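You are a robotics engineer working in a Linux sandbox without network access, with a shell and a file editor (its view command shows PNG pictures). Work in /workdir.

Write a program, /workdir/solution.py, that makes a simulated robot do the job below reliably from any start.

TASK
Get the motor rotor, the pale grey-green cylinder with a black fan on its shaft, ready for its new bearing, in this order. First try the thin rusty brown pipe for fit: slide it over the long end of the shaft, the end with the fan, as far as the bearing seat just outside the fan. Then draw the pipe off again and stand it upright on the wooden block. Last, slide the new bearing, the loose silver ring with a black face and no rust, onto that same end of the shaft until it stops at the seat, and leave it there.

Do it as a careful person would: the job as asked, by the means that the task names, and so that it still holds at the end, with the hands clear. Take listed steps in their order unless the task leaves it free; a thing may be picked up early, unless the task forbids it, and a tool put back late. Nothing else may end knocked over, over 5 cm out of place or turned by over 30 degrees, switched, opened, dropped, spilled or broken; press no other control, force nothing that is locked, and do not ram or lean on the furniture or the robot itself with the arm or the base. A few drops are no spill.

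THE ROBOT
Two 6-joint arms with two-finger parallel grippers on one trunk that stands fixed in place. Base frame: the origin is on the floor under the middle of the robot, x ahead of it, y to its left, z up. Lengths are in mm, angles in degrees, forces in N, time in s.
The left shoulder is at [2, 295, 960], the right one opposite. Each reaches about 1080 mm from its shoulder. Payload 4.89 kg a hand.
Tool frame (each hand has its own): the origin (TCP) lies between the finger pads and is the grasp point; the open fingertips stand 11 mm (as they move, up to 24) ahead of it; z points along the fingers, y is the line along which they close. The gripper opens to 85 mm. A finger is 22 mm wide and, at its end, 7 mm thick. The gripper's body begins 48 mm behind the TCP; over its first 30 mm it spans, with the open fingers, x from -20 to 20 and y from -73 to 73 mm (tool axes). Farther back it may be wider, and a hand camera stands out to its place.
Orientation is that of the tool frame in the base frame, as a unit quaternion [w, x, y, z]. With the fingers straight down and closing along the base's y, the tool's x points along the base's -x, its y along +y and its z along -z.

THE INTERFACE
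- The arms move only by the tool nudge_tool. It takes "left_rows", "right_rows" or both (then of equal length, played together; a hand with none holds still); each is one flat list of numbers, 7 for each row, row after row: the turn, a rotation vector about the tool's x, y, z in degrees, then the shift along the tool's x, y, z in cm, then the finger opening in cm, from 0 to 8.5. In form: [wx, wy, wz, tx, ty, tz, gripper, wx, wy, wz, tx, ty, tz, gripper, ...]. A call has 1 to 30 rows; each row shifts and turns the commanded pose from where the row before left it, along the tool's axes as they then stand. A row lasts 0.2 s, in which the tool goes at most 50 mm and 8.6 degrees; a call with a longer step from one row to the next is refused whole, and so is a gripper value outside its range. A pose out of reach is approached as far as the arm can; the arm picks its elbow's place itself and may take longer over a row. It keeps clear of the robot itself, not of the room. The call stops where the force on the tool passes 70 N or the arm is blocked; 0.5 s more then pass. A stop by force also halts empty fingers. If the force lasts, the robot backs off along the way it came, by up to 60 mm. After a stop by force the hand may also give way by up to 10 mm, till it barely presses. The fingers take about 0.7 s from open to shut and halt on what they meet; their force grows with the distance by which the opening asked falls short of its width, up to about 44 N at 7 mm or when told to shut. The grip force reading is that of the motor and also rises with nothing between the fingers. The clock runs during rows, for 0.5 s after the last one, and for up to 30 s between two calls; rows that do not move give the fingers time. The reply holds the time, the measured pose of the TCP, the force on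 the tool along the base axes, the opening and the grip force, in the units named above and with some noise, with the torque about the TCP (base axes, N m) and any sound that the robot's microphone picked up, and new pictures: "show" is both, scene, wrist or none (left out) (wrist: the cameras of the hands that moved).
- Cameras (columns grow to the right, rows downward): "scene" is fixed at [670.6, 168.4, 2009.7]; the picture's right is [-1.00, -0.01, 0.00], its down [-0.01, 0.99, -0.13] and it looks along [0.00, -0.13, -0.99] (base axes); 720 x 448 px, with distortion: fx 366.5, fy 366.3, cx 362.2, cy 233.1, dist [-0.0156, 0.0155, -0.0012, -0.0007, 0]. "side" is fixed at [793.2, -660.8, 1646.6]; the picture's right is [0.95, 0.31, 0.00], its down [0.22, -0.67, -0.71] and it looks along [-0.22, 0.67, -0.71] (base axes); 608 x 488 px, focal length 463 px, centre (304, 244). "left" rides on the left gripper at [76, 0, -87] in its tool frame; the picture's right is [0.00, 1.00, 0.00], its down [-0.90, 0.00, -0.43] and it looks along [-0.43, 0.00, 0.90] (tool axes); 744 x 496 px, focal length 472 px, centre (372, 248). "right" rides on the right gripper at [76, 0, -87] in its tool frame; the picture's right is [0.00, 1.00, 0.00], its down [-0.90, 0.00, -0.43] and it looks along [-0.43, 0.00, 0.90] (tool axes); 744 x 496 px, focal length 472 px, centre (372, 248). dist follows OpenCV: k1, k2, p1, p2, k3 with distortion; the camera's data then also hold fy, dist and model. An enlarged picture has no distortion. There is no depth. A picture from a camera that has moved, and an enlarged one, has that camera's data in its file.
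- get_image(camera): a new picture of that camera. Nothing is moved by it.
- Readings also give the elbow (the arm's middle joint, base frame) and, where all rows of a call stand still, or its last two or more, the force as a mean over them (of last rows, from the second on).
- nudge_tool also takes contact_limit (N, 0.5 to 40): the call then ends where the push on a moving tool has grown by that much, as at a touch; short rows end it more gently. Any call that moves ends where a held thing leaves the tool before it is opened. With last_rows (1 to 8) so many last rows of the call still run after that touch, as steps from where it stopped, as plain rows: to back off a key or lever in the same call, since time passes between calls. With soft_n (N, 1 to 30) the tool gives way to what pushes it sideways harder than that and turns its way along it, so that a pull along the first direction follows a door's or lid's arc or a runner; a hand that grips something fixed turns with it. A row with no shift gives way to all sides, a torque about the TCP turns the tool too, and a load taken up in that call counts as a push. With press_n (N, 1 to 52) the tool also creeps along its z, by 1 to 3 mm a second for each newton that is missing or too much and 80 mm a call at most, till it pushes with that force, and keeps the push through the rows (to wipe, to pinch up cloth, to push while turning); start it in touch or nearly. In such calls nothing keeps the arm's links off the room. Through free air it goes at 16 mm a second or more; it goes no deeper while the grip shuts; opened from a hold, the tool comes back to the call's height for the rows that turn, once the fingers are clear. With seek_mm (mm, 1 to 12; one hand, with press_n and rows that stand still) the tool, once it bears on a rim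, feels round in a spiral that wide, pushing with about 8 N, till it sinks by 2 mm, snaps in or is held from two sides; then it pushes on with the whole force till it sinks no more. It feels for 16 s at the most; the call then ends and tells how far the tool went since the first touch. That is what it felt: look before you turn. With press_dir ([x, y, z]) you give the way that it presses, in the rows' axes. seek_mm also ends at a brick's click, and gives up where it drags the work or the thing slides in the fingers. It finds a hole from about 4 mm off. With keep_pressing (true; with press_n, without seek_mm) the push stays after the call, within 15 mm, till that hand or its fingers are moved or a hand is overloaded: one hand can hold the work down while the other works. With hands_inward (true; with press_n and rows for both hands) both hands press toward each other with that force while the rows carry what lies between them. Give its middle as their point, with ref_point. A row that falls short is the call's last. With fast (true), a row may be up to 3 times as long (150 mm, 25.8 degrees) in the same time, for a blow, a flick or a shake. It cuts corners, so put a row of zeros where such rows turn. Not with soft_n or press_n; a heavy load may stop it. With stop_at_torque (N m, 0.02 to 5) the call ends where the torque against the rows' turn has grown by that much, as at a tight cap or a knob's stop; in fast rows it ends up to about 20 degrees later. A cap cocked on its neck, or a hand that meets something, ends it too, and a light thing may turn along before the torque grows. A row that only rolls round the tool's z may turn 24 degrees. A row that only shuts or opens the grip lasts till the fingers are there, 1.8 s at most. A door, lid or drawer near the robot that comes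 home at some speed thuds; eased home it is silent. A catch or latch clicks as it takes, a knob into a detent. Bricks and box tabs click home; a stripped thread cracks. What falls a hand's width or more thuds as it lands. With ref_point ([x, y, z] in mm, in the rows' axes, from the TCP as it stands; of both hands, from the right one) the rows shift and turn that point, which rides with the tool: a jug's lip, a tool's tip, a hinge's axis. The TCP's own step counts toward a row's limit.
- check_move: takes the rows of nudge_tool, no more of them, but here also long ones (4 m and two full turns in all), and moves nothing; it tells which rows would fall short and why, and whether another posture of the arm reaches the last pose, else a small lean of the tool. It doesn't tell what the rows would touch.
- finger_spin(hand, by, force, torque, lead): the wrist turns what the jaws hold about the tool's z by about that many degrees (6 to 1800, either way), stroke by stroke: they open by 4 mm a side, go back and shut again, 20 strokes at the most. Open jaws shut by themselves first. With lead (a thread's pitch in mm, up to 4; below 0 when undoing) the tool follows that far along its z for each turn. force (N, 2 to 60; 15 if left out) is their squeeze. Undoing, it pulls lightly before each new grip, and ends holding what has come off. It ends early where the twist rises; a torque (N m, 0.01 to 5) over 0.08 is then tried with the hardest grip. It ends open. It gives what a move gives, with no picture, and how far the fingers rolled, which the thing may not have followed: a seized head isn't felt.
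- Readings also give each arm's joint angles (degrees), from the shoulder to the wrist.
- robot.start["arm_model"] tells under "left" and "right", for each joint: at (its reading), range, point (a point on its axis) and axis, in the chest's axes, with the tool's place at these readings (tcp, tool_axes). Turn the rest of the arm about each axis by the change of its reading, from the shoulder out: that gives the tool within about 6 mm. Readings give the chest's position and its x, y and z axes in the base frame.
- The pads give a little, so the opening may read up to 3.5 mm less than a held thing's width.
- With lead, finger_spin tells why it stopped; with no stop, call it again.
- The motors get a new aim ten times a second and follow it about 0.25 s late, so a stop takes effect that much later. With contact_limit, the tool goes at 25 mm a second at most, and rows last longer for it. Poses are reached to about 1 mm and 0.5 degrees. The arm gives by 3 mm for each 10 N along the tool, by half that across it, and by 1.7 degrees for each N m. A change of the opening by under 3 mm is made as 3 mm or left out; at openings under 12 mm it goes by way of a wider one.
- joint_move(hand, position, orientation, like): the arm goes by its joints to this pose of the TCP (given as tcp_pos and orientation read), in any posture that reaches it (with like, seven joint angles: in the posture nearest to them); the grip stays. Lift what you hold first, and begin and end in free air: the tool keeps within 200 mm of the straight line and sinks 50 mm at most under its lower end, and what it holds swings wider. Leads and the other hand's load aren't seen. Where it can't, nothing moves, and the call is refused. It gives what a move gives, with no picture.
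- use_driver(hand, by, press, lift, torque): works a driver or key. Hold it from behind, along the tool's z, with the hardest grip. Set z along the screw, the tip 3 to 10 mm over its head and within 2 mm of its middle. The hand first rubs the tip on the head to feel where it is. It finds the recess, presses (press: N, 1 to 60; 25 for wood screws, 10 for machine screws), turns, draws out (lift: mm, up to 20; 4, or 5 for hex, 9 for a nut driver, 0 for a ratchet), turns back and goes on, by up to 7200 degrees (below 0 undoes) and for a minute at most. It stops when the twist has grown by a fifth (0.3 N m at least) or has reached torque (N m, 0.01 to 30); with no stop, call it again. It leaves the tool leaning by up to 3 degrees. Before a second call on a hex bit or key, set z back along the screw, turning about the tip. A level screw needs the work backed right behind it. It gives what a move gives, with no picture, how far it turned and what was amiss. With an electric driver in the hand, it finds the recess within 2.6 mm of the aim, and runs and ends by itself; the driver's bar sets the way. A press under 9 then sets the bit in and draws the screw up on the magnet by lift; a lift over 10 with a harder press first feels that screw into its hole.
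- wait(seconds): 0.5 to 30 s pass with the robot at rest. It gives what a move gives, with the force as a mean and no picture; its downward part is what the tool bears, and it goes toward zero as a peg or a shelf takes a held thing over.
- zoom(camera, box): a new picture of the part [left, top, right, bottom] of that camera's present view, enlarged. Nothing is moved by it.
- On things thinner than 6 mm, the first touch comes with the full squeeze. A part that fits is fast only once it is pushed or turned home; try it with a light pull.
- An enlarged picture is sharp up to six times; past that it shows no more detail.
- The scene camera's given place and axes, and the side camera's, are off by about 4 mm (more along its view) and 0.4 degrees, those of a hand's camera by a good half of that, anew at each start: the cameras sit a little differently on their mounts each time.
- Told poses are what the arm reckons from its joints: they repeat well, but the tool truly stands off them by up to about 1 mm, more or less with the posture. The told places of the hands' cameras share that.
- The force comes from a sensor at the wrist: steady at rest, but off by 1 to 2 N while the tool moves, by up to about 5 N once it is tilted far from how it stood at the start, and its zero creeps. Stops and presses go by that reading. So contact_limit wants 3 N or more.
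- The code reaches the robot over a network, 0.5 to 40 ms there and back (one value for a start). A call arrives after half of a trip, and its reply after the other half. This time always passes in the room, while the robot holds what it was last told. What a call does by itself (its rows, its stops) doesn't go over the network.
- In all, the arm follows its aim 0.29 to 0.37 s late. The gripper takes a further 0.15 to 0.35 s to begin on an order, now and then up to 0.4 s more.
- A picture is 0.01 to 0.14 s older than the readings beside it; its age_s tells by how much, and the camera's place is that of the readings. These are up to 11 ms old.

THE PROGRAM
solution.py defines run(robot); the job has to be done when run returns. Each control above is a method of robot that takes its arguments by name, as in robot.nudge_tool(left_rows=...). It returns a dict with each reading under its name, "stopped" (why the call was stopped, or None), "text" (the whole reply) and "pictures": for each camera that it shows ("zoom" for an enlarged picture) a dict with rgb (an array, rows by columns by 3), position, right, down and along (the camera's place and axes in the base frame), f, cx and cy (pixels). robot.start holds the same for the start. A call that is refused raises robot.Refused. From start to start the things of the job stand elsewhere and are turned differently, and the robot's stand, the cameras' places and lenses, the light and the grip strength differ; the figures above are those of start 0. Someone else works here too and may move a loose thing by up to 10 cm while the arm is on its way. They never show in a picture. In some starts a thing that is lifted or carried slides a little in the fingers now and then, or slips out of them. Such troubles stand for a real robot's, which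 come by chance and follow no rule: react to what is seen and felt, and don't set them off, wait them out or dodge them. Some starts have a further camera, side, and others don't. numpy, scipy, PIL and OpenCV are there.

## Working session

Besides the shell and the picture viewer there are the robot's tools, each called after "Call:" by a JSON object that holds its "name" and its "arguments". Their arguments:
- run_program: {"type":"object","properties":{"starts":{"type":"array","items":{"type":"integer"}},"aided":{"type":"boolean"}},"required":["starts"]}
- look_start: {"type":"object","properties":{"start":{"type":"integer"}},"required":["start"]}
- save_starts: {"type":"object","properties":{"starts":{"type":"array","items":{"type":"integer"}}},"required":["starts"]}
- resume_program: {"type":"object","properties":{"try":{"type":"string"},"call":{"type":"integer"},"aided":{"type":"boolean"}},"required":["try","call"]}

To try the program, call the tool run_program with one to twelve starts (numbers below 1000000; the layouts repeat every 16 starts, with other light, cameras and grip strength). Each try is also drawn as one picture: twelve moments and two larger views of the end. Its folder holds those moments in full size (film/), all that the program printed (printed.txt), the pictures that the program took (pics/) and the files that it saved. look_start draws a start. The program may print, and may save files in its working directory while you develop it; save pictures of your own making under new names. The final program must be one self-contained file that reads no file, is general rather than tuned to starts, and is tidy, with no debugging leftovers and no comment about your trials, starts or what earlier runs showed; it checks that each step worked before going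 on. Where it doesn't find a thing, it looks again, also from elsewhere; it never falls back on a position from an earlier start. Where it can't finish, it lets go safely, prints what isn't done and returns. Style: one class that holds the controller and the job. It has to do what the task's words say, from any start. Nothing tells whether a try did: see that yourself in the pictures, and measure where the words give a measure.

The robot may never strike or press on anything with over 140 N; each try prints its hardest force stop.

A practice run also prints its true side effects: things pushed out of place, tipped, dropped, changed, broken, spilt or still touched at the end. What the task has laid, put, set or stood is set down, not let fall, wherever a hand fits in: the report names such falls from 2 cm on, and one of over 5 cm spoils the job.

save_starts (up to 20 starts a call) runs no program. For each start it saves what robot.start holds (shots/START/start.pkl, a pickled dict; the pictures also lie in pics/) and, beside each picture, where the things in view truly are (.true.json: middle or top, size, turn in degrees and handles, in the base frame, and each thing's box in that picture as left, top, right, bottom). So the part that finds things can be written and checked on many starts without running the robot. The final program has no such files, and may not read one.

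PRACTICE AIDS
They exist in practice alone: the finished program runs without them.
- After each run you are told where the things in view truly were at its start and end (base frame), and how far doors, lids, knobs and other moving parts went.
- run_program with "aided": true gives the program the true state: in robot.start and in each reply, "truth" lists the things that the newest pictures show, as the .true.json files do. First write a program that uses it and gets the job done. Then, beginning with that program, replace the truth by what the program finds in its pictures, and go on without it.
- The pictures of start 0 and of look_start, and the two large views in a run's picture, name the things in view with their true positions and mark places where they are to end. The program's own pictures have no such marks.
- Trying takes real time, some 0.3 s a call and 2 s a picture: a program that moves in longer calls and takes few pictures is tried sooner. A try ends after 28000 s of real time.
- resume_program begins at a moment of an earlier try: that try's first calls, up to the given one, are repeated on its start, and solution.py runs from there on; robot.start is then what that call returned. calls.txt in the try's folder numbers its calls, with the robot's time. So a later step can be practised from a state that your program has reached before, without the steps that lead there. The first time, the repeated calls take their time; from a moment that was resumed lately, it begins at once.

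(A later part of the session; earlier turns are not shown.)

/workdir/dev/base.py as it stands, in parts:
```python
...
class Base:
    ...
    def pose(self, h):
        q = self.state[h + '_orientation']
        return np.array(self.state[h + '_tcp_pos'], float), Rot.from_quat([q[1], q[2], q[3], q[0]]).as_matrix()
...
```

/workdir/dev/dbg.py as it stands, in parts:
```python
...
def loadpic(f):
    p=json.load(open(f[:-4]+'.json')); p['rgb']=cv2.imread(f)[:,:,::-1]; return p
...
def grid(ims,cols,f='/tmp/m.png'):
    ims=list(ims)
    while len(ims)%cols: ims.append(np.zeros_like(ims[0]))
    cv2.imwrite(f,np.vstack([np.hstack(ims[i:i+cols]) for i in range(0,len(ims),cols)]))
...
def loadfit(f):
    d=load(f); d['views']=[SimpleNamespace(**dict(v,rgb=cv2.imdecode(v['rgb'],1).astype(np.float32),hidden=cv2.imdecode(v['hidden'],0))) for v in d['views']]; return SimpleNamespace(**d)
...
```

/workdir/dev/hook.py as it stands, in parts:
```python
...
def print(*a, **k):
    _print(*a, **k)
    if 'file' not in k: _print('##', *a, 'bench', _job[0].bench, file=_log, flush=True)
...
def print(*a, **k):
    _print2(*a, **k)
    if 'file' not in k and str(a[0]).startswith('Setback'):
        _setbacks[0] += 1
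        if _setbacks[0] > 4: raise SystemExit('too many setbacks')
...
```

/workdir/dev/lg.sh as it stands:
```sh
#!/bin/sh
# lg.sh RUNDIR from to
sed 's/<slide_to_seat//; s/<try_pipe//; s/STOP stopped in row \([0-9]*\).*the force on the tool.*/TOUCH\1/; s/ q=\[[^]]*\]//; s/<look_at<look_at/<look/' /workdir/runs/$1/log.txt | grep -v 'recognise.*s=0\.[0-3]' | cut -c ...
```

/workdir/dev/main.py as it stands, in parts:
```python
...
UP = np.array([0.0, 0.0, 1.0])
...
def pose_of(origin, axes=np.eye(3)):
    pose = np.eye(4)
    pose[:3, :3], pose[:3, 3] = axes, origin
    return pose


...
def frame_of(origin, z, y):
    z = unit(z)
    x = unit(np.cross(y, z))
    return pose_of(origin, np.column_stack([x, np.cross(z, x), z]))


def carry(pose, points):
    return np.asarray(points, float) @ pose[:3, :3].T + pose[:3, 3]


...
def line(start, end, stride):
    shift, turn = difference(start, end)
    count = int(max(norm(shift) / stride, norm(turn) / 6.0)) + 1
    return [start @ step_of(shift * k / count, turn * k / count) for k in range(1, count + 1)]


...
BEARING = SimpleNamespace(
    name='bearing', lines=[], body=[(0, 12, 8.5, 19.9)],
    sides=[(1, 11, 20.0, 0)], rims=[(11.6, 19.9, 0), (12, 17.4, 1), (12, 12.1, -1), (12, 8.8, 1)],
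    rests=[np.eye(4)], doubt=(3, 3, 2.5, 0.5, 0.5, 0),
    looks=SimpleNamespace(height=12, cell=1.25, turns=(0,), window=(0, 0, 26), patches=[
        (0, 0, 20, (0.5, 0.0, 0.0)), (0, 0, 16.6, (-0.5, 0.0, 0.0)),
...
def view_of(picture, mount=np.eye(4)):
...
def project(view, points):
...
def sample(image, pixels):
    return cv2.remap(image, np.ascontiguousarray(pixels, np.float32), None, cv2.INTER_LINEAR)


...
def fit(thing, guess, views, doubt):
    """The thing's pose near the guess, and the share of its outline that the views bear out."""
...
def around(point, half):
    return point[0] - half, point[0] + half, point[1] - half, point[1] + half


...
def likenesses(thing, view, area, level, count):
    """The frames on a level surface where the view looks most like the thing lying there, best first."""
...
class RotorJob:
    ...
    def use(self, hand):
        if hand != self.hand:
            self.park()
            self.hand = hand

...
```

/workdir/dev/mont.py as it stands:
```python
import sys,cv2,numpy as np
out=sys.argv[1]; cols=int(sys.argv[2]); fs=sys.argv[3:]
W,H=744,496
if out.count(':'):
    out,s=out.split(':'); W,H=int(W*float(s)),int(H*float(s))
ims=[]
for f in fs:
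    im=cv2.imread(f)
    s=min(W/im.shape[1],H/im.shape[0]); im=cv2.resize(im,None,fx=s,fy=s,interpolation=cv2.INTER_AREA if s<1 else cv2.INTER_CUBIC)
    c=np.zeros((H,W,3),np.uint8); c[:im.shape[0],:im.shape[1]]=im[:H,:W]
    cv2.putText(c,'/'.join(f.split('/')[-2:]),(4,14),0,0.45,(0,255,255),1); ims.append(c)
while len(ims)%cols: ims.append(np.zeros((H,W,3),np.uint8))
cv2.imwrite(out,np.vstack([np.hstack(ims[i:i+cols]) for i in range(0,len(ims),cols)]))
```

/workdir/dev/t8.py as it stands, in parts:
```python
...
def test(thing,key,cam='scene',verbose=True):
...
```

```bash
cd /workdir; python3 dev/mont.py /tmp/m.png:1 2 runs/011_start1/pics/012_scene.png runs/011_start1/pics/032_scene.png runs/011_start1/pics/028_left.png runs/011_start1/pics/029_zoom.png; dev/lg.sh 011_start1 1 200 | grep -v 'centre<\|feel<slide'
```

```text
  fit001 fingers __init__ s=0.90 at [ 505.9  241.8 1234.9] z [-0.0, 0.0, -1.0] moved [ 0.7   1.02 -3.81 -0.   -0.  ]
  fit002 fingers __init__ s=0.90 at [ 509.9 -234.6 1211.7] z [-0.001, 0.001, -1.0] moved [ 0.41 -1.39  2.07  0.    0.  ]
   4.8 l travel<park<use n=16 at [419.2, 480.1, 1240.6] F=[0.2, 0.3, 0.3] w=85.1 
   6.9 r travel<measure_bench<survey n=7 at [540.0, -320.0, 1239.7] F=[-0.1, 0.1, -0.4] w=85.1 
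  11.0 r travel<measure_bench<survey n=11 at [539.9, -139.6, 1240.1] F=[-0.5, -0.8, -0.1] w=85.1 
  19.5 r travel<park<survey n=21 at [420.7, -479.8, 1239.8] F=[-0.2, -0.2, -0.2] w=85.1 
  like block [[690.0, -302.0]]
  24.6 r travel<look n=19 at [677.7, -309.5, 1108.9] F=[-0.3, -0.2, 0.2] w=85.1 
  like block [[690.0, -302.0]]
  fit003 block recognise<find<survey s=0.87 at [ 689.6 -301.6  897.4] z [0.0, -0.0, 1.0] moved [ 0.42  0.46 -0.11  0.02 -0.01]
  fit004 block recognise<find<survey s=0.40 at [ 694.6 -306.6  897.7] z [0.0, 0.0, 1.0] moved [-4.72  4.45  0.17  0.   -0.  ]
  fit005 block recognise<find<survey s=0.83 at [ 689.4 -301.6  898. ] z [0.0, -0.0, 1.0] moved [-0.08  0.2   0.6   0.   -0.  ]
  like rotor [[782.0, -190.0]]
  30.9 r travel<look n=10 at [697.9, -178.1, 1125.1] F=[-1.1, 0.2, -1.6] w=85.1 
  like rotor [[771.0, -176.0], [703.0, -104.0]]
  fit009 rotor recognise<find<survey s=0.71 at [ 791.  -187.2  920.1] z [0.001, -0.986, 0.164] moved [10.91 -2.66  7.56 -0.12  7.96]
  fit010 rotor recognise<find<survey s=0.71 at [ 791.1 -187.2  920. ] z [0.001, -0.986, 0.164] moved [-0.37 -2.81  8.06 -0.04  2.05]
  fit016 rotor recognise<find<survey s=0.71 at [ 790.9 -187.2  920.1] z [0.001, -0.987, 0.163] moved [-0.06 -0.   -0.06  0.02 -0.01]
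  fit017 rotor recognise<find<survey s=0.70 at [ 790.9 -187.2  920.1] z [0.001, -0.987, 0.163] moved [-0.12  0.08 -0.02  0.02 -0.02]
## Done: finding the rotor and the block. bench 859.5
  like pipe [[560.0, 300.0]]
  45.4 r travel<park<use n=24 at [420.3, -480.7, 1238.5] F=[-0.1, 0.3, -0.4] w=85.1 
  48.9 l travel<look n=14 at [548.0, 338.8, 1104.0] F=[0.0, 1.0, 0.2] w=85.1 
  like pipe [[558.0, 354.0], [555.0, 179.0]]
  fit018 pipe recognise<find<pick s=0.55 at [566.1 291.1 872.2] z [0.001, 1.0, 0.012] moved [-8.61  0.68  4.34  0.01 -0.07]
  fit019 pipe recognise<find<pick s=0.60 at [566.6 413.6 872. ] z [-0.006, -1.0, 0.012] moved [ 9.06  0.4   8.14  0.01 -0.33]
  56.7 l travel<park<leads n=14 at [418.7, 479.5, 1238.7] F=[-0.8, -0.2, -0.3] w=85.1 
  like pipe [[560.0, 298.0], [560.0, 582.0], [560.0, 358.0]]
  62.0 l travel<look n=14 at [548.6, 337.4, 1104.2] F=[-0.2, 0.8, -0.1] w=85.1 
  like pipe [[558.0, 359.0], [555.0, 174.0]]
  fit024 pipe recognise<find<pick s=0.51 at [566.2 290.2 871.9] z [-0.003, 1.0, 0.011] moved [-8.69  0.42 -1.59  0.03  0.16]
  fit025 pipe recognise<find<pick s=0.48 at [566.2 425.6 871. ] z [0.0, -1.0, 0.011] moved [ 8.7  -0.5   1.1   0.06  0.02]
  70.8 l travel<look n=16 at [547.5, 614.1, 1103.8] F=[-0.3, 0.6, -0.4] w=85.1 
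  like pipe [[555.0, 512.0], [548.0, 674.0]]
  fit032 pipe recognise<find<pick s=0.48 at [554.1 435.3 872.5] z [-0.007, 1.0, 0.013] moved [ 0.93  1.12 -8.96 -0.06  0.4 ]
  fit033 pipe recognise<find<pick s=0.57 at [553.7 582.2 872.1] z [-0.0, -1.0, 0.013] moved [-1.33  0.65 -2.96 -0.07 -0.01]
  fit036 pipe recognise<find<pick s=0.41 at [553.9 434.4 872.6] z [-0.006, 1.0, 0.013] moved [ 0.16  0.08 -0.85 -0.02 -0.03]
  fit037 pipe recognise<find<pick s=0.48 at [553.6 582.5 872.5] z [-0.002, -1.0, 0.014] moved [-0.1   0.37 -0.26 -0.02 -0.08]
  85.1 l travel<pick<take n=33 at [552.8, 478.3, 942.5] F=[3.0, 0.3, 1.2] w=60.4 
  fit038 pipe pick<take s=0.28 at [563.8 589.9 877.1] z [-0.001, -1.0, 0.016] moved [10.2   4.69 -7.36 -0.13  0.01]
## Setback: the pipe is no longer where it was. bench 859.5
  90.3 l feel<get_clear n=14 at [552.9, 443.6, 1003.8] F=[2.6, -0.1, 0.1] w=60.4 
  94.9 l travel<look n=16 at [560.0, 470.7, 1104.6] F=[-1.0, 0.4, -0.2] w=85.1 
  like pipe []
  like pipe [[560.0, 300.0]]
 101.4 l travel<look n=10 at [560.3, 317.6, 1103.6] F=[-0.5, 0.9, -0.3] w=85.1 
  like pipe []
 109.6 l travel<park<leads n=26 at [419.6, 480.1, 1240.1] F=[-0.2, -0.1, -1.1] w=85.1 
  like pipe [[560.0, 300.0], [560.0, 582.0], [560.0, 360.0]]
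 114.9 l travel<look n=14 at [547.8, 339.8, 1103.3] F=[-0.7, 0.5, -0.4] w=85.1 
  like pipe [[558.0, 359.0], [555.0, 177.0]]
  fit041 pipe recognise<find<pick s=0.46 at [566.2 291.5 872.4] z [-0.005, 1.0, 0.012] moved [-8.69  0.9  -0.22  0.01  0.31]
  fit042 pipe recognise<find<pick s=0.45 at [565.8 426.9 872. ] z [0.001, -1.0, 0.012] moved [ 8.31  0.5  -0.15  0.01  0.08]
  fit045 pipe recognise<find<pick s=0.48 at [564.9 571.6 872.9] z [0.003, -1.0, 0.013] moved [11.3   0.28 10.9   0.05  0.28]
 124.5 l travel<look n=16 at [546.1, 614.2, 1103.1] F=[0.1, -0.5, -0.3] w=85.1 
  like pipe [[555.0, 512.0], [548.0, 674.0]]
  fit050 pipe recognise<find<pick s=0.52 at [554.2 435.5 872.5] z [-0.014, 1.0, 0.013] moved [ 0.77  1.13 -8.7  -0.06  0.79]
  fit051 pipe recognise<find<pick s=0.51 at [553.8 582.3 871.4] z [0.001, -1.0, 0.013] moved [-1.25 -0.11 -3.1  -0.05  0.07]
  fit054 pipe recognise<find<pick s=0.51 at [553.2 582.5 873. ] z [0.001, -1.0, 0.015] moved [-0.33  0.5  -0.01 -0.08  0.13]
  fit056 pipe recognise<find<pick s=0.42 at [554.  582.7 871.2] z [-0.002, -1.0, 0.013] moved [ 0.22 -0.11 -0.38  0.01 -0.16]
  fit057 pipe recognise<find<pick s=0.40 at [553.5 583.1 872.8] z [-0.002, -1.0, 0.015] moved [ 0.24 -0.13 -0.63  0.01 -0.17]
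 133.8 l travel<look n=13 at [548.2, 398.8, 1103.5] F=[0.1, 0.9, -0.4] w=85.1 
  like pipe [[558.0, 399.0], [555.0, 237.0]]
  fit058 pipe recognise<find<pick s=0.55 at [566.3 332.2 872. ] z [-0.004, 1.0, 0.011] moved [-8.82  0.51  0.49  0.03  0.21]
  fit059 pipe recognise<find<pick s=0.52 at [566.2 467.1 871.8] z [-0.002, -1.0, 0.012] moved [ 8.67  0.32 -0.31  0.01 -0.09]
 143.6 l travel<park<leads n=13 at [419.0, 479.7, 1240.0] F=[-0.3, 0.8, -0.6] w=85.1 
  like pipe [[688.0, -250.0], [732.0, -292.0], [648.0, -60.0]]
 150.5 r travel<look n=22 at [707.3, -258.7, 1102.4] F=[-1.1, 0.0, -0.1] w=85.1 
  like pipe [[647.0, -88.0]]
  fit067 pipe recognise<find<pick s=0.51 at [ 648.9 -137.6  875.2] z [-0.097, 0.995, 0.012] moved [ 2.18  3.44 17.39 -0.01  0.59]
  fit068 pipe recognise<find<pick s=0.76 at [640.2  -1.5 871.4] z [0.093, -0.996, 0.019] moved [  0.97   0.1  -18.71  -0.4    0.33]
  fit070 pipe recognise<find<pick s=0.75 at [640.4  -1.3 870.9] z [0.091, -0.996, 0.02] moved [ 0.22 -0.44 -0.21 -0.07 -0.08]
 160.1 r travel<pick<take n=22 at [650.7, -104.8, 941.9] F=[-2.2, -0.6, -0.4] w=60.4 
  fit071 pipe pick<take s=0.79 at [640.3  -1.7 871.3] z [0.091, -0.996, 0.017] moved [-0.08  0.39  0.34  0.18 -0.04]
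 162.7 r move<pick<take n=1 at [649.2, -98.6, 934.8] F=[-1.9, 0.1, -0.6] w=60.0 
 165.8 r feel<pick<take n=12 at [647.0, -76.8, 896.1] F=[-2.0, 0.3, -1.1] w=60.0 
 169.0 r feel<just_off_bench<pick n=18 at [647.6, -76.9, 881.6] F=[-2.1, 0.9, -0.2] w=60.4 TOUCH13
 169.9 r move<pick<take n=1 at [646.3, -76.7, 887.8] F=[-1.9, 0.5, -1.4] w=60.4 
 171.6 r set_fingers<pick<take n=1 at [646.4, -76.5, 888.0] F=[-2.3, -0.1, -0.2] w=23.9 
 172.9 r move<get_clear<pick n=3 at [646.5, -76.5, 932.8] F=[-2.0, -0.3, -3.5] w=23.9 
  fit072 pipe measure_hold<pick<take s=0.75 at [639.6  -1.2 915.6] z [0.093, -0.996, 0.018] moved [ 0.26  1.57 -0.59  0.26 -0.05]
 178.4 r travel<sight_shaft n=13 at [657.9, -260.6, 1035.6] F=[-1.6, 0.9, -3.3] w=23.9 
 183.4 r travel<sight_shaft n=15 at [862.2, -252.3, 1084.2] F=[-1.5, 0.9, -3.8] w=23.9 
  fit073 rotor sight_shaft s=0.73 at [ 790.3 -187.5  921.6] z [-0.002, -0.987, 0.163] moved [-0.24  1.52  0.53 -0.02 -0.17]
 189.5 r travel<sight_shaft n=11 at [777.1, -322.5, 998.3] F=[-1.2, 1.0, -3.2] w=23.9 
 190.8 r move<sight_shaft n=3 at [788.9, -331.4, 949.6] F=[-1.6, 0.2, -2.7] w=23.9 
 192.4 r feel<sight_shaft n=4 at [789.3, -317.1, 946.0] F=[-2.0, 0.9, -2.9] w=23.9 mouth [ -0.06 -12.37  55.75] 
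  fit074 pipe measure_hold<sight_shaft s=0.81 at [ 792.9 -244.6  918.7] z [0.001, -0.987, 0.158] moved [-0.25 -0.08  0.2   0.04 -0.04]
  fit075 rotor sight_shaft s=0.83 at [ 790.4 -187.6  921.4] z [-0.002, -0.987, 0.163] moved [ 0.02 -0.18  0.06 -0.    0.02]
 196.0 r move<pass_step n=1 at [786.3, -318.5, 959.2] F=[-1.2, 0.4, -3.9] w=23.9 mouth [-0.61  0.23 59.56] 
## Setback: the pipe met no stop on the shaft. bench 859.5
 231.2 r travel<sight_shaft n=10 at [657.3, -260.1, 1036.3] F=[-1.6, 0.0, -2.7] w=23.9 
 236.1 r travel<sight_shaft n=15 at [862.1, -252.4, 1086.1] F=[-1.6, 0.4, -2.8] w=23.9 
  fit076 rotor sight_shaft s=0.73 at [ 790.3 -187.2  921.4] z [-0.003, -0.987, 0.164] moved [-0.05  0.06 -0.32 -0.05 -0.09]
 242.4 r travel<sight_shaft n=11 at [777.2, -322.8, 998.6] F=[-1.1, 1.2, -2.8] w=23.9 
 243.8 r move<sight_shaft n=3 at [788.6, -330.2, 949.2] F=[-1.4, 0.6, -2.1] w=23.9 
 245.3 r feel<sight_shaft n=4 at [788.9, -316.2, 946.3] F=[-1.7, 0.5, -2.0] w=23.9 mouth [ -0.21 -12.12  55.41] 
  fit077 pipe measure_hold<sight_shaft s=0.85 at [ 793.1 -243.5  918.8] z [-0.005, -0.987, 0.16] moved [ 0.24 -0.05 -0.21 -0.01 -0.1 ]
  fit078 rotor sight_shaft s=0.83 at [ 790.4 -187.3  921.4] z [-0.002, -0.987, 0.163] moved [ 0.09 -0.06  0.09  0.02  0.05]
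 249.0 r move<pass_step n=1 at [786.7, -319.0, 959.6] F=[-1.2, 0.4, -2.7] w=23.9 mouth [ 0.51  0.2  60.16] 
## Setback: the pipe met no stop on the shaft. bench 859.5
 274.8 r move<get_clear n=3 at [786.9, -249.1, 991.4] F=[-2.3, -0.4, -12.8] w=23.9 mouth [10.28 40.82 -3.38] 
 278.1 r travel<sight_shaft n=9 at [657.2, -260.6, 1037.0] F=[-1.0, 0.5, -3.3] w=23.9 
 283.0 r travel<sight_shaft n=15 at [860.5, -252.5, 1087.0] F=[-2.4, 1.3, -2.6] w=23.9 
  fit079 rotor sight_shaft s=0.07 at [ 791.1 -186.8  919.1] z [-0.008, -0.987, 0.162] moved [ 0.14 -2.24 -0.89  0.02 -0.34]
 290.2 r travel<look n=14 at [684.9, -214.6, 1111.0] F=[0.4, 0.3, -2.8] w=23.9 
  like rotor [[707.0, -151.0], [759.0, -95.0]]
  fit080 rotor recognise<find s=0.80 at [ 703.1 -158.8  920.1] z [-0.462, -0.872, 0.162] moved [23.58 -2.32  5.75 -0.2  13.86]
  fit081 rotor recognise<find s=0.83 at [ 703.1 -158.9  920.3] z [-0.462, -0.872, 0.165] moved [12.4  -2.51  7.73 -0.18  7.98]
  fit082 rotor recognise<find s=0.83 at [ 703.1 -159.   920.4] z [-0.461, -0.872, 0.166] moved [ 1.09 -2.5   8.52 -0.14  2.09]
  fit083 rotor recognise<find s=0.85 at [ 703.1 -159.1  920.5] z [-0.461, -0.872, 0.166] moved [-10.27  -2.4    8.07  -0.15  -3.82]
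  fit084 rotor recognise<find s=0.85 at [ 703.1 -159.1  920.4] z [-0.461, -0.872, 0.165] moved [-21.51  -2.14   6.44  -0.21  -9.72]
  fit091 rotor recognise<find s=0.68 at [ 703.1 -159.   920.5] z [-0.462, -0.872, 0.162] moved [0.05 0.31 0.26 0.   0.  ]
  fit092 rotor recognise<find s=0.69 at [ 703.1 -159.1  920.5] z [-0.462, -0.872, 0.165] moved [ 0.03  0.19  0.2  -0.02 -0.  ]
  fit093 rotor recognise<find s=0.68 at [ 703.  -159.2  920.7] z [-0.462, -0.872, 0.166] moved [ 0.01  0.2   0.22 -0.01 -0.02]
  fit094 rotor recognise<find s=0.68 at [ 703.  -159.3  920.8] z [-0.462, -0.872, 0.166] moved [ 0.01  0.26  0.3  -0.01 -0.03]
  fit095 rotor recognise<find s=0.69 at [ 703.  -159.2  920.7] z [-0.462, -0.872, 0.165] moved [-0.03  0.2   0.22 -0.02 -0.05]
 305.1 r travel<sight_shaft n=18 at [616.5, -186.7, 1088.6] F=[-0.9, 0.4, -2.3] w=23.9 
 309.7 r travel<sight_shaft n=13 at [789.8, -288.4, 1029.8] F=[-2.3, 0.6, -3.0] w=23.9 
  fit096 rotor sight_shaft s=0.81 at [ 703.2 -159.9  922. ] z [-0.461, -0.872, 0.168] moved [ 0.06  1.49  0.88 -0.15  0.  ]
 316.0 r travel<sight_shaft n=11 at [654.0, -286.8, 1000.5] F=[-1.6, 0.3, -3.2] w=23.9 
 317.3 r move<sight_shaft n=3 at [636.7, -286.8, 950.8] F=[-2.9, 2.0, 1.2] w=23.9 
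 318.8 r feel<sight_shaft n=4 at [643.3, -275.0, 946.8] F=[-2.1, -0.2, -3.0] w=23.9 mouth [  0.53 -13.96  56.2 ] 
  fit097 pipe measure_hold<sight_shaft s=0.23 at [ 672.5 -210.   915.9] z [-0.461, -0.87, 0.176] moved [ 0.35 -2.33  0.5   0.14  0.16]
  fit098 pipe measure_hold<sight_shaft s=0.23 at [ 669.  -205.6  897.7] z [-0.404, -0.856, 0.322] moved [  0.35 -20.57  -5.02  -8.86   0.16]
 322.2 r move<get_clear<put_back n=3 at [643.5, -275.0, 992.0] F=[-1.9, -0.1, -2.9] w=23.9 
 325.3 r travel<put_back<measure_hold n=12 at [647.0, -76.8, 958.2] F=[-1.7, 0.6, -2.4] w=23.9 
 328.3 r feel<put_back<measure_hold n=40 at [646.9, -76.1, 932.8] F=[-2.3, 0.5, -2.9] w=23.9 TOUCH12
 329.6 r set_fingers<let_go<put_back n=1 at [646.3, -75.5, 934.0] F=[-5.4, 1.6, 1.2] w=30.0 
 331.2 r set_fingers<let_go<put_back n=1 at [647.0, -76.9, 932.7] F=[-2.2, 0.3, -0.9] w=60.0 
 334.9 r feel<get_clear<let_go n=15 at [649.2, -110.5, 994.4] F=[-2.0, 0.8, -1.0] w=60.0 
## Setback: the pipe does not sit well in the fingers. bench 859.5
 338.4 r feel<get_clear n=14 at [652.5, -144.6, 1056.0] F=[-1.9, 0.8, -2.0] w=60.0 
 342.6 r travel<look n=15 at [656.4, -112.0, 1147.9] F=[-0.6, -0.5, -0.9] w=85.1 
  like pipe [[647.0, -72.0], [807.0, -77.0]]
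  fit099 pipe recognise<find<pick s=0.61 at [ 653.  -137.5  869. ] z [-0.094, 0.996, 0.007] moved [-0.8  -2.49  1.56  0.28  0.41]
  fit100 pipe recognise<find<pick s=0.72 at [640.6  -3.  870.5] z [0.093, -0.996, 0.011] moved [ 0.11 -1.01 -1.63  0.05  0.32]
  fit103 pipe recognise<find<pick s=0.59 at [643.8  -8.1 915.9] z [0.095, -0.995, 0.011] moved [ 2.64 -0.23  7.84  0.02  0.57]
  fit104 pipe recognise<find<pick s=0.67 at [ 653.  -137.6  868.7] z [-0.094, 0.996, 0.007] moved [ 0.05 -0.28 -0.08  0.03 -0.04]
  fit105 pipe recognise<find<pick s=0.78 at [640.6  -3.  870.5] z [0.092, -0.996, 0.012] moved [-0.01  0.04 -0.01 -0.04 -0.03]
  fit106 pipe recognise<find<pick s=0.48 at [644.   -8.3 915.7] z [0.095, -0.995, 0.01] moved [ 0.1  -0.15  0.18  0.05 -0.03]
## Setback: the pipe is out of reach. bench 859.5
```

View /tmp/m.png

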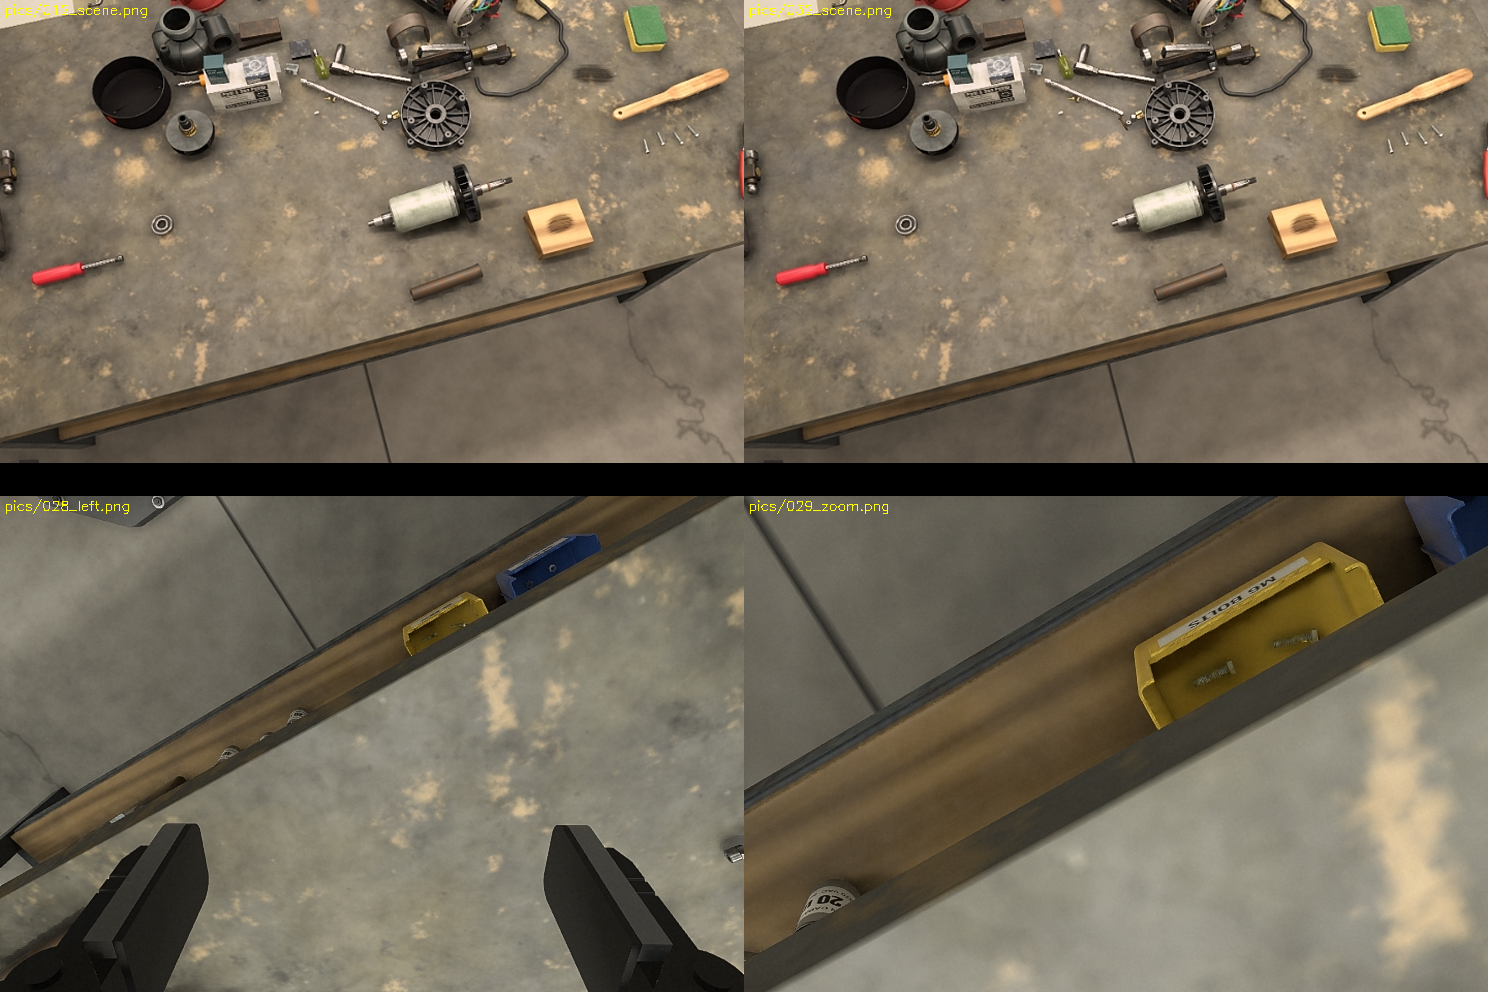

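```bash
cd /workdir/dev; cat > t9.py <<'E'
from t8 import *
import copy
def ranks(thing,key,view,c):
    fr=M.likenesses(thing,view,M.REACH,860,8)
    d=[np.linalg.norm(f[:2,3]-c) for f in fr]
    r=[i for i,x in enumerate(d) if x<30]
    return (str(r[0]) if r else 'X'), len(fr)
col=np.array((-0.3, 0.15, 0.1))
for name,w,k,hw in (('neg',105,0.7,26),):
    P=copy.deepcopy(M.PIPE)
    P.looks.window=(-w,w,hw)
    P.looks.patches=[(-w,w,12,tuple(-k*col)),(-67.5,67.5,12,tuple(col))]
    test(P,'steel drift pipe','scene'); test(P,'steel drift pipe','side')
    for r in ('011_start1','011_start2'):
        v=M.view_of(loadpic(f'../runs/{r}/pics/012_scene.png'))
        print(ranks(P,'',v,np.array([645,-68])))
    for f in ('028_left','036_left'):
        v=M.view_of(loadpic(f'../runs/011_start1/pics/{f}.png'))
        print([f[:2,3] for f in M.likenesses(P,v,M.around((560,300),220),860,2)])
E
time OMP_NUM_THREADS=1 python3 t9.py; cat calib.py
```

```text
pipe scene 00000000100000101101000010000000000100000000000000100000
pipe side 02212211021240020110101110121220202010101111002112121101
('0', 8)
('0', 5)
[array([562.5, 142.5]), array([560. , 362.5])]
[array([562.5, 142.5]), array([560. , 362.5])]
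import sys,time,pickle,glob; sys.path.insert(0,'/workdir/dev')
import main as M
from main import *
from dbg import *
def only(th,sides=(),rims=(),lines=()): return SimpleNamespace(**{**vars(th),'sides':list(sides),'rims':list(rims),'lines':list(lines)})
def feature_stats(th,items,width=2.0):
    """items: (pose, view). Solve dz, dr per feature."""
    for kind in ('sides','rims'):
        for f in getattr(th,kind):
            A=[];b=[];W=[];n=0;sg=[];per=[]
            for pose,v in items:
                t=only(th,**{kind:[f]}); e=edges_in(v,t,pose)
                if len(e.pixels)<3: continue
                rows=outline(t,carry(inv(pose),v.pose[:3,3])); rows=rows[visible(v,project(v,carry(pose,rows[:,:3])))]
                off,con=edge_offsets(v,e,1.5*width*e.noise)
                dr=((project(v,carry(pose,rows[:,:3]+0.1*rows[:,6:9]))-e.pixels)*e.normal).sum(1)*10
                dz=(e.slope[:,:,2]*e.normal).sum(1)
                g=sample(v.rgb,(e.pixels+(off[:,None]+2)*e.normal)[None])[0].mean(1)-sample(v.rgb,(e.pixels+(off[:,None]-2)*e.normal)[None])[0].mean(1)
                A+=list(np.c_[dz,dr]/e.noise[:,None]); b+=list(off/e.noise); W+=list(con**2*(con>0.3)); sg+=list(np.sign(g))
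            if not A: continue
            A,b,W,sg=map(np.array,(A,b,W,sg)); x=np.zeros(2)
            for k in (3,2,1.5,1,1):
                w=W/(1+((b-A@x)/k)**2)**2; x=np.linalg.solve(A.T@(w[:,None]*A)+np.eye(2)*5,A.T@(w*b))
            ok=(np.abs(b-A@x)<1.5)&(W>0)
            print(kind,f,'dz %.2f dr %.2f'%tuple(x),'n',len(b),'inl %.2f'%ok.mean(),'sign %.2f'%sg[ok].mean(),'con %.2f'%np.sqrt(W[ok]).mean())
real	3m28.348s
user	3m23.990s
sys	0m4.303s
```

```bash
cd /workdir; OMP_NUM_THREADS=1 python3 dev/sf.py 011_start2 78 79 100 101 104 106 107 w=500 cols=4 crop=1 gain=1.3; cat dev/sf.py
```

```text
# usage: sf.py RUN n n n ... [cols=3] [w=500] [crop=1] [gain=1] : overlay saved fits
import sys,glob; sys.path.insert(0,'/workdir/dev')
import main as M
from dbg import *
opt=dict(cols=3,w=500,crop=1,gain=1.0); ims=[]; a=[]
for x in sys.argv[1:]:
    if '=' in x: k,v=x.split('='); opt[k]=type(opt[k])(v)
    else: a.append(x)
run=a[0]
for n in a[1:]:
    if ':' in n: run,n=n.split(':')
    d=loadfit(f"/workdir/runs/{run}/fit{int(n):03d}.pkl"); th={t.name:t for t in M.THINGS}[d.name]
    for v in d.views: ims.append(show(M,th,d.pose,v,(opt['w'],opt['w']*2//3),opt['crop'],opt['gain'],f'{run}:{n} {d.where[:25]} {d.support:.2f}'))
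grid(ims,opt['cols'])
```

View /tmp/m.png

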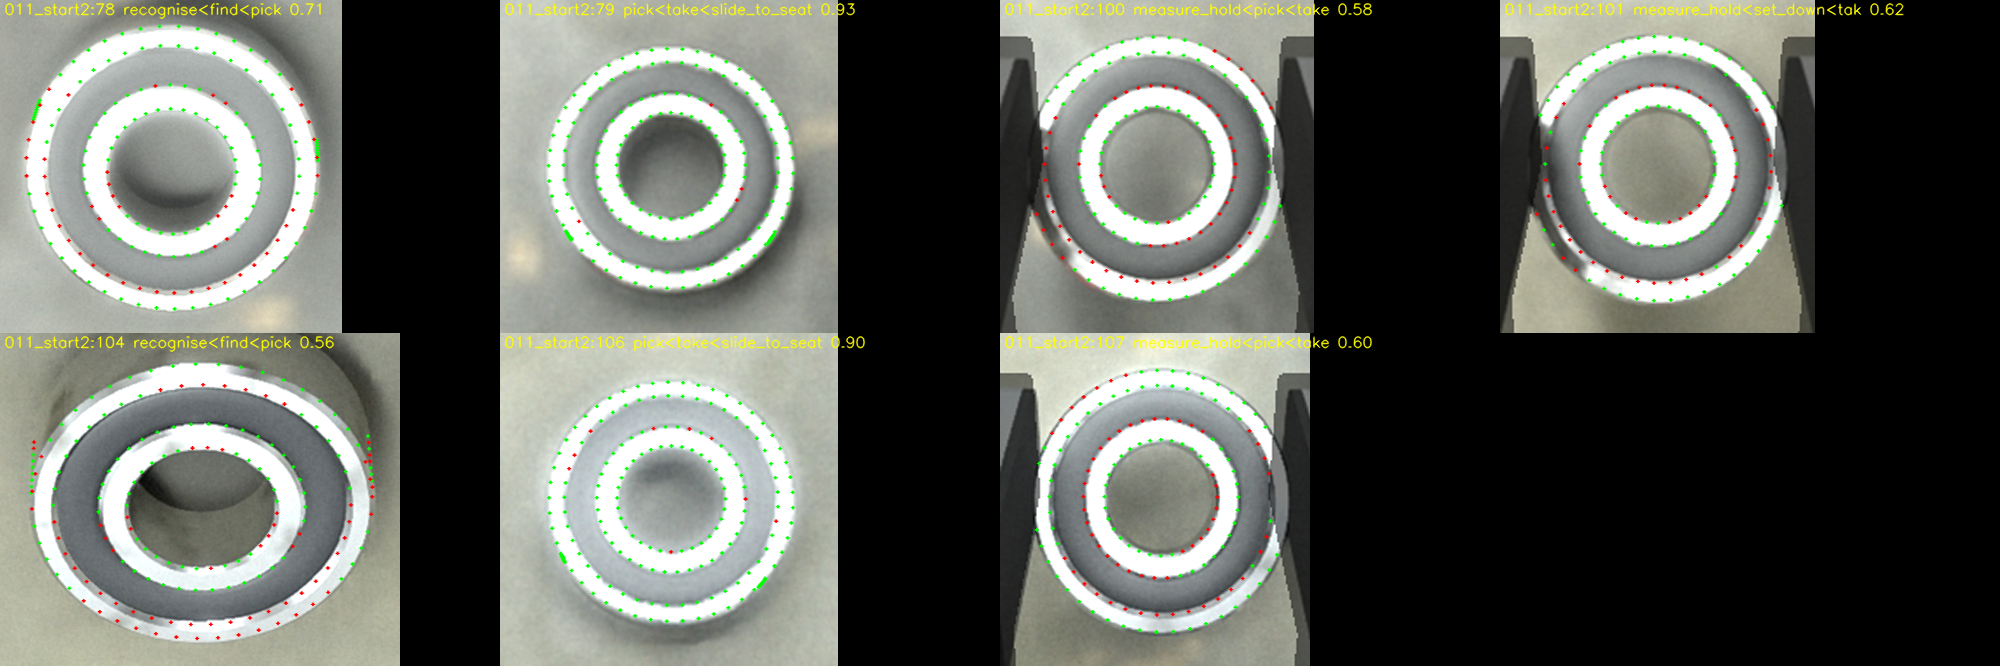

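```bash
cd /workdir/dev; cat > t10.py <<'E'
from calib import *
import matplotlib; matplotlib.use('Agg'); import matplotlib.pyplot as plt
fig,ax=plt.subplots(4,2,figsize=(18,11)); ax=ax.ravel()
k=0
for n,z in ((78,860),(79,860),(100,905.0),(101,905.7),(104,860),(106,860),(107,904.4)):
    d=loadfit(f'../runs/011_start2/fit{n:03d}.pkl'); v=d.views[0]
    eye=v.pose[:3,3]; top=carry(d.pose,[0,0,12]); t=(z+12-eye[2])/(top[2]-eye[2]); top=eye+t*(top-eye)
    g=pose_of(top-12*UP,frame_of((0,0,0),UP,d.pose[:3,1])[:3,:3])
    p,s=fit(BEARING,g,[v],(1,1,0.01,0.01,0.01,0))
    r=np.arange(6,23,0.05)
    for a in np.radians(np.arange(0,360,45)):
        aa=a+np.linspace(-.1,.1,7)[:,None]
        pts=np.stack([r*np.cos(aa),r*np.sin(aa),np.full((7,len(r)),12.)],-1)
        ax[k].plot(r,sample(v.rgb,project(v,carry(p,pts))).mean((0,2)),lw=0.8)
    ax[k].set_title(f'{n} s={s:.2f} dist {norm(top-eye):.0f}'); ax[k].set_xticks(np.arange(6,23,0.5),minor=True); ax[k].set_xticks(np.arange(6,23,1)); ax[k].grid(which='both',lw=0.3); k+=1
plt.tight_layout(); plt.savefig('/tmp/m.png',dpi=90)
E
OMP_NUM_THREADS=1 python3 t10.py
```

```text
Traceback (most recent call last):
  File "/workdir/dev/t10.py", line 2, in <module>
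    import matplotlib; matplotlib.use('Agg'); import matplotlib.pyplot as plt
    ^^^^^^^^^^^^^^^^^
ModuleNotFoundError: No module named 'matplotlib'
```

View /tmp/m.png

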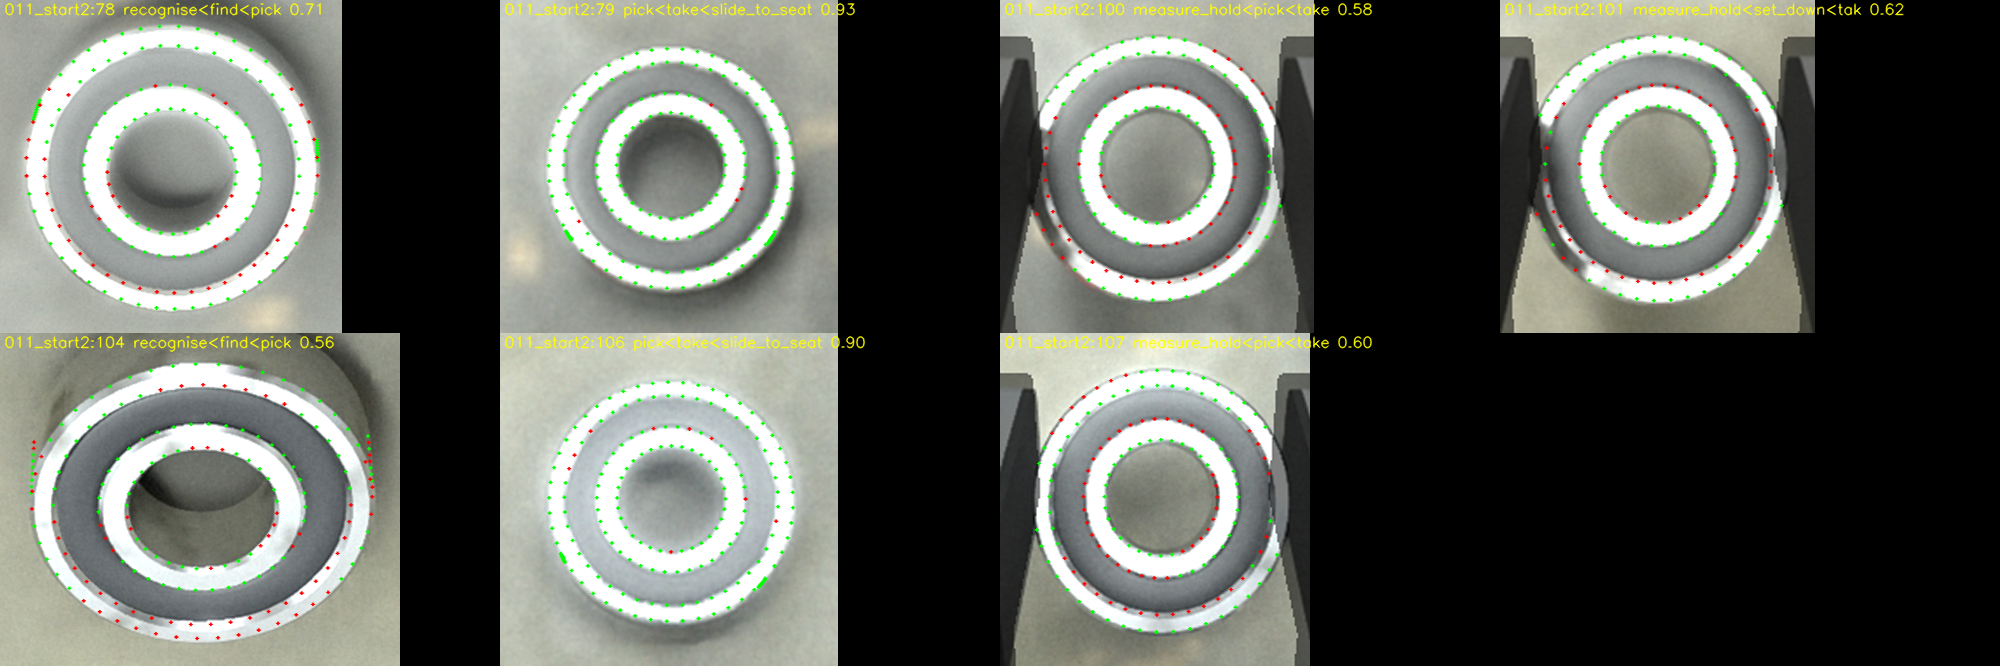

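```bash
cd /workdir/dev; cat > t10.py <<'E'
from calib import *
ims=[]
for n,z in ((78,860),(79,860),(100,905.0),(101,905.7),(104,860),(106,860),(107,904.4)):
    d=loadfit(f'../runs/011_start2/fit{n:03d}.pkl'); v=d.views[0]
    eye=v.pose[:3,3]; top=carry(d.pose,[0,0,12]); t=(z+12-eye[2])/(top[2]-eye[2]); top=eye+t*(top-eye)
    g=pose_of(top-12*UP,frame_of((0,0,0),UP,d.pose[:3,1])[:3,:3])
    p,s=fit(BEARING,g,[v],(1,1,0.01,0.01,0.01,0))
    r=np.arange(7,22,0.02); aa=np.linspace(0,2*np.pi,220)[:,None]
    pts=np.stack([r*np.cos(aa),r*np.sin(aa),np.full((220,len(r)),12.)],-1)
    im=np.ascontiguousarray(sample(v.rgb,project(v,carry(p,pts)))[:,:,::-1]).astype(np.uint8)
    for x in np.arange(7,22,1):
        cv2.line(im,(int((x-7)*50),0),(int((x-7)*50),220),(0,0,255),1); cv2.putText(im,str(x),(int((x-7)*50)+2,215),0,0.4,(0,0,255))
    cv2.putText(im,f'{n} s={s:.2f} dist {norm(top-eye):.0f}',(260,20),0,0.5,(0,255,255)); ims.append(im)
grid(ims,2)
E
OMP_NUM_THREADS=1 python3 t10.py
```

```text
(no output)
```

View /tmp/m.png

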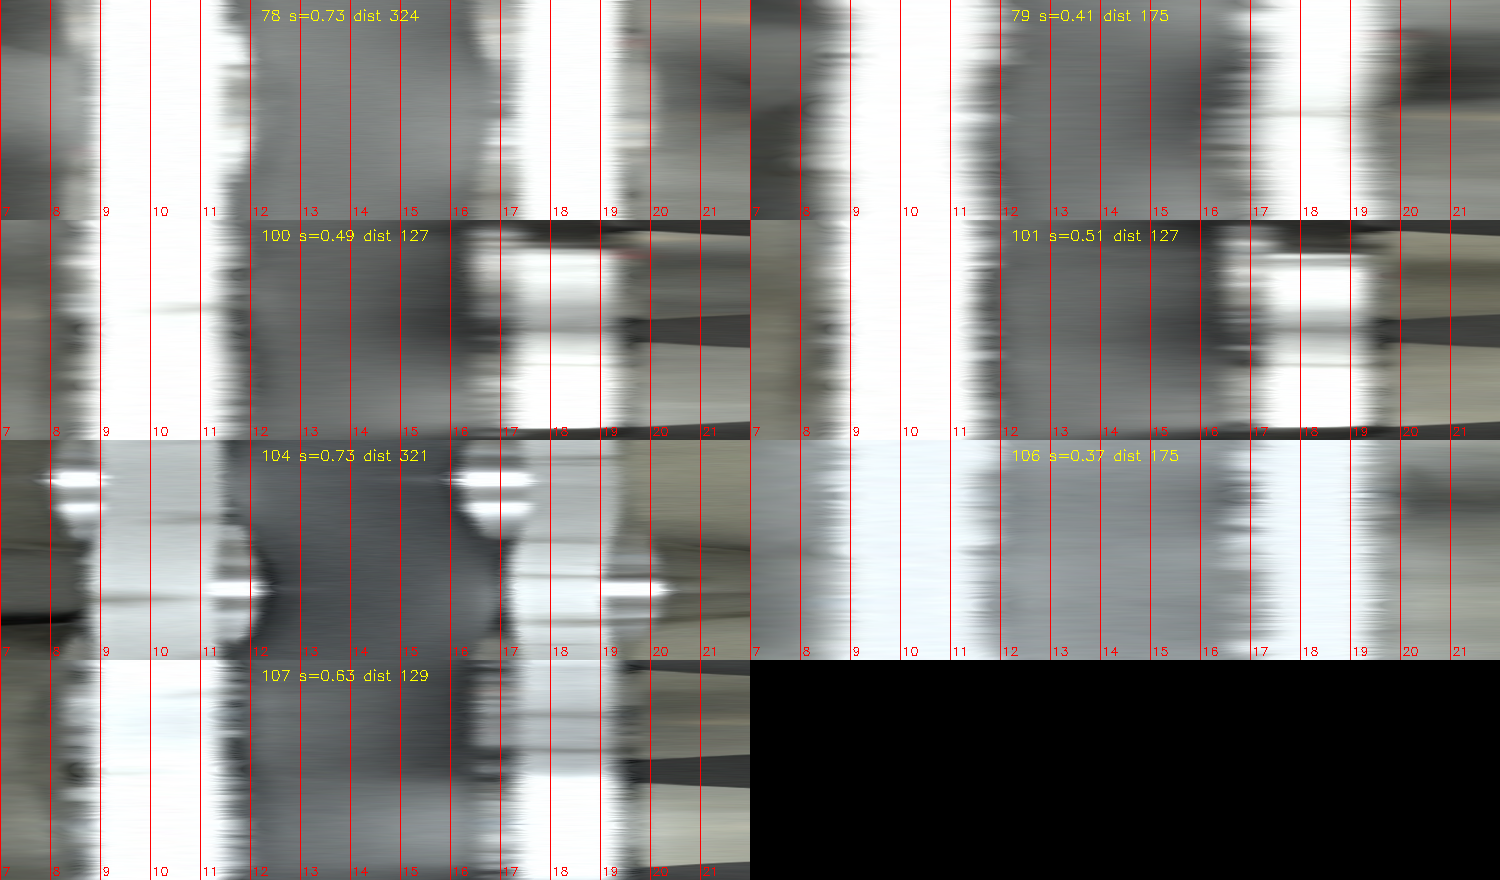

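```bash
cd /workdir; for r in 002 003 004 005; do echo $r; ls runs/${r}_start0 | head -60 | tr '\n' ' '; ls runs/${r}_start0/pics | grep png | tr '\n' ' '; echo; done
```

```text
002
a_side.pkl a_side.png a_top.pkl a_top.png a_top_zoom.pkl a_top_zoom.png b_obl.pkl b_obl.png b_obl_zoom.pkl b_obl_zoom.png b_side.pkl b_side.png b_side_zoom.pkl b_side_zoom.png c_bearing.pkl c_bearing.png c_bearing_zoom.pkl c_bearing_zoom.png calls.txt film film.png pics printed.txt solution.py 000_left.png 000_right.png 000_scene.png 000_side.png 004_right.png 005_zoom.png 006_side.png 009_right.png 010_zoom.png 011_side.png 012_zoom.png 016_left.png 017_zoom.png 
003
calls.txt film film.png p0.pkl p0.png p1.pkl p1.png p10.pkl p10.png p2.pkl p2.png p2s.pkl p2s.png p3.pkl p3.png p4.pkl p4.png p5.pkl p5.png p6.pkl p6.png p6s.pkl p6s.png p7.pkl p7.png p8.pkl p8.png p9.pkl p9.png pics printed.txt q0.pkl q0.png r0.pkl r0.png r1.pkl r1.png r10.pkl r10.png r2.pkl r2.png r2s.pkl r2s.png r3.pkl r3.png r4.pkl r4.png r5.pkl r5.png r6.pkl r6.png r7.pkl r7.png r7s.pkl r7s.png r7z.pkl r7z.png r8.pkl r8.png r9.pkl 000_left.png 000_right.png 000_scene.png 000_side.png 005_right.png 007_right.png 010_right.png 011_zoom.png 014_right.png 018_right.png 020_right.png 023_right.png 024_side.png 025_zoom.png 032_right.png 033_side.png 036_side.png 042_right.png 046_side.png 047_right.png 051_right.png 052_side.png 066_left.png 076_side.png 081_right.png 087_right.png 089_right.png 090_zoom.png 093_right.png 094_side.png 100_right.png 102_right.png 104_right.png 107_right.png 108_zoom.png 109_side.png 110_zoom.png 114_right.png 115_side.png 118_right.png 119_side.png 123_right.png 
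004
calls.txt film film.png printed.txt solution.py 
005
calls.txt film film.png pics printed.txt solution.py z0.pkl z0.png z1.pkl z1.png z2.pkl z2.png z3.pkl z3.png z4.pkl z4.png z5.pkl z5.png 110_zoom.png 112_side.png 113_zoom.png 119_side.png 126_side.png 133_side.png 140_side.png 143_side.png 144_zoom.png 157_side.png 161_right.png 167_right.png 168_zoom.png 169_side.png ls: cannot access 'runs/004_start0/pics': No such file or directory
```

```bash
cd /workdir/runs; python3 ../dev/mont.py /tmp/m.png:0.65 4 003_start0/pics/100_right.png 003_start0/pics/102_right.png 003_start0/pics/104_right.png 003_start0/pics/107_right.png 003_start0/pics/108_zoom.png 003_start0/pics/114_right.png 003_start0/pics/118_right.png 003_start0/pics/123_right.png 005_start0/pics/161_right.png 005_start0/pics/167_right.png 005_start0/pics/168_zoom.png 005_start0/pics/144_zoom.png
```

```text
(no output)
```

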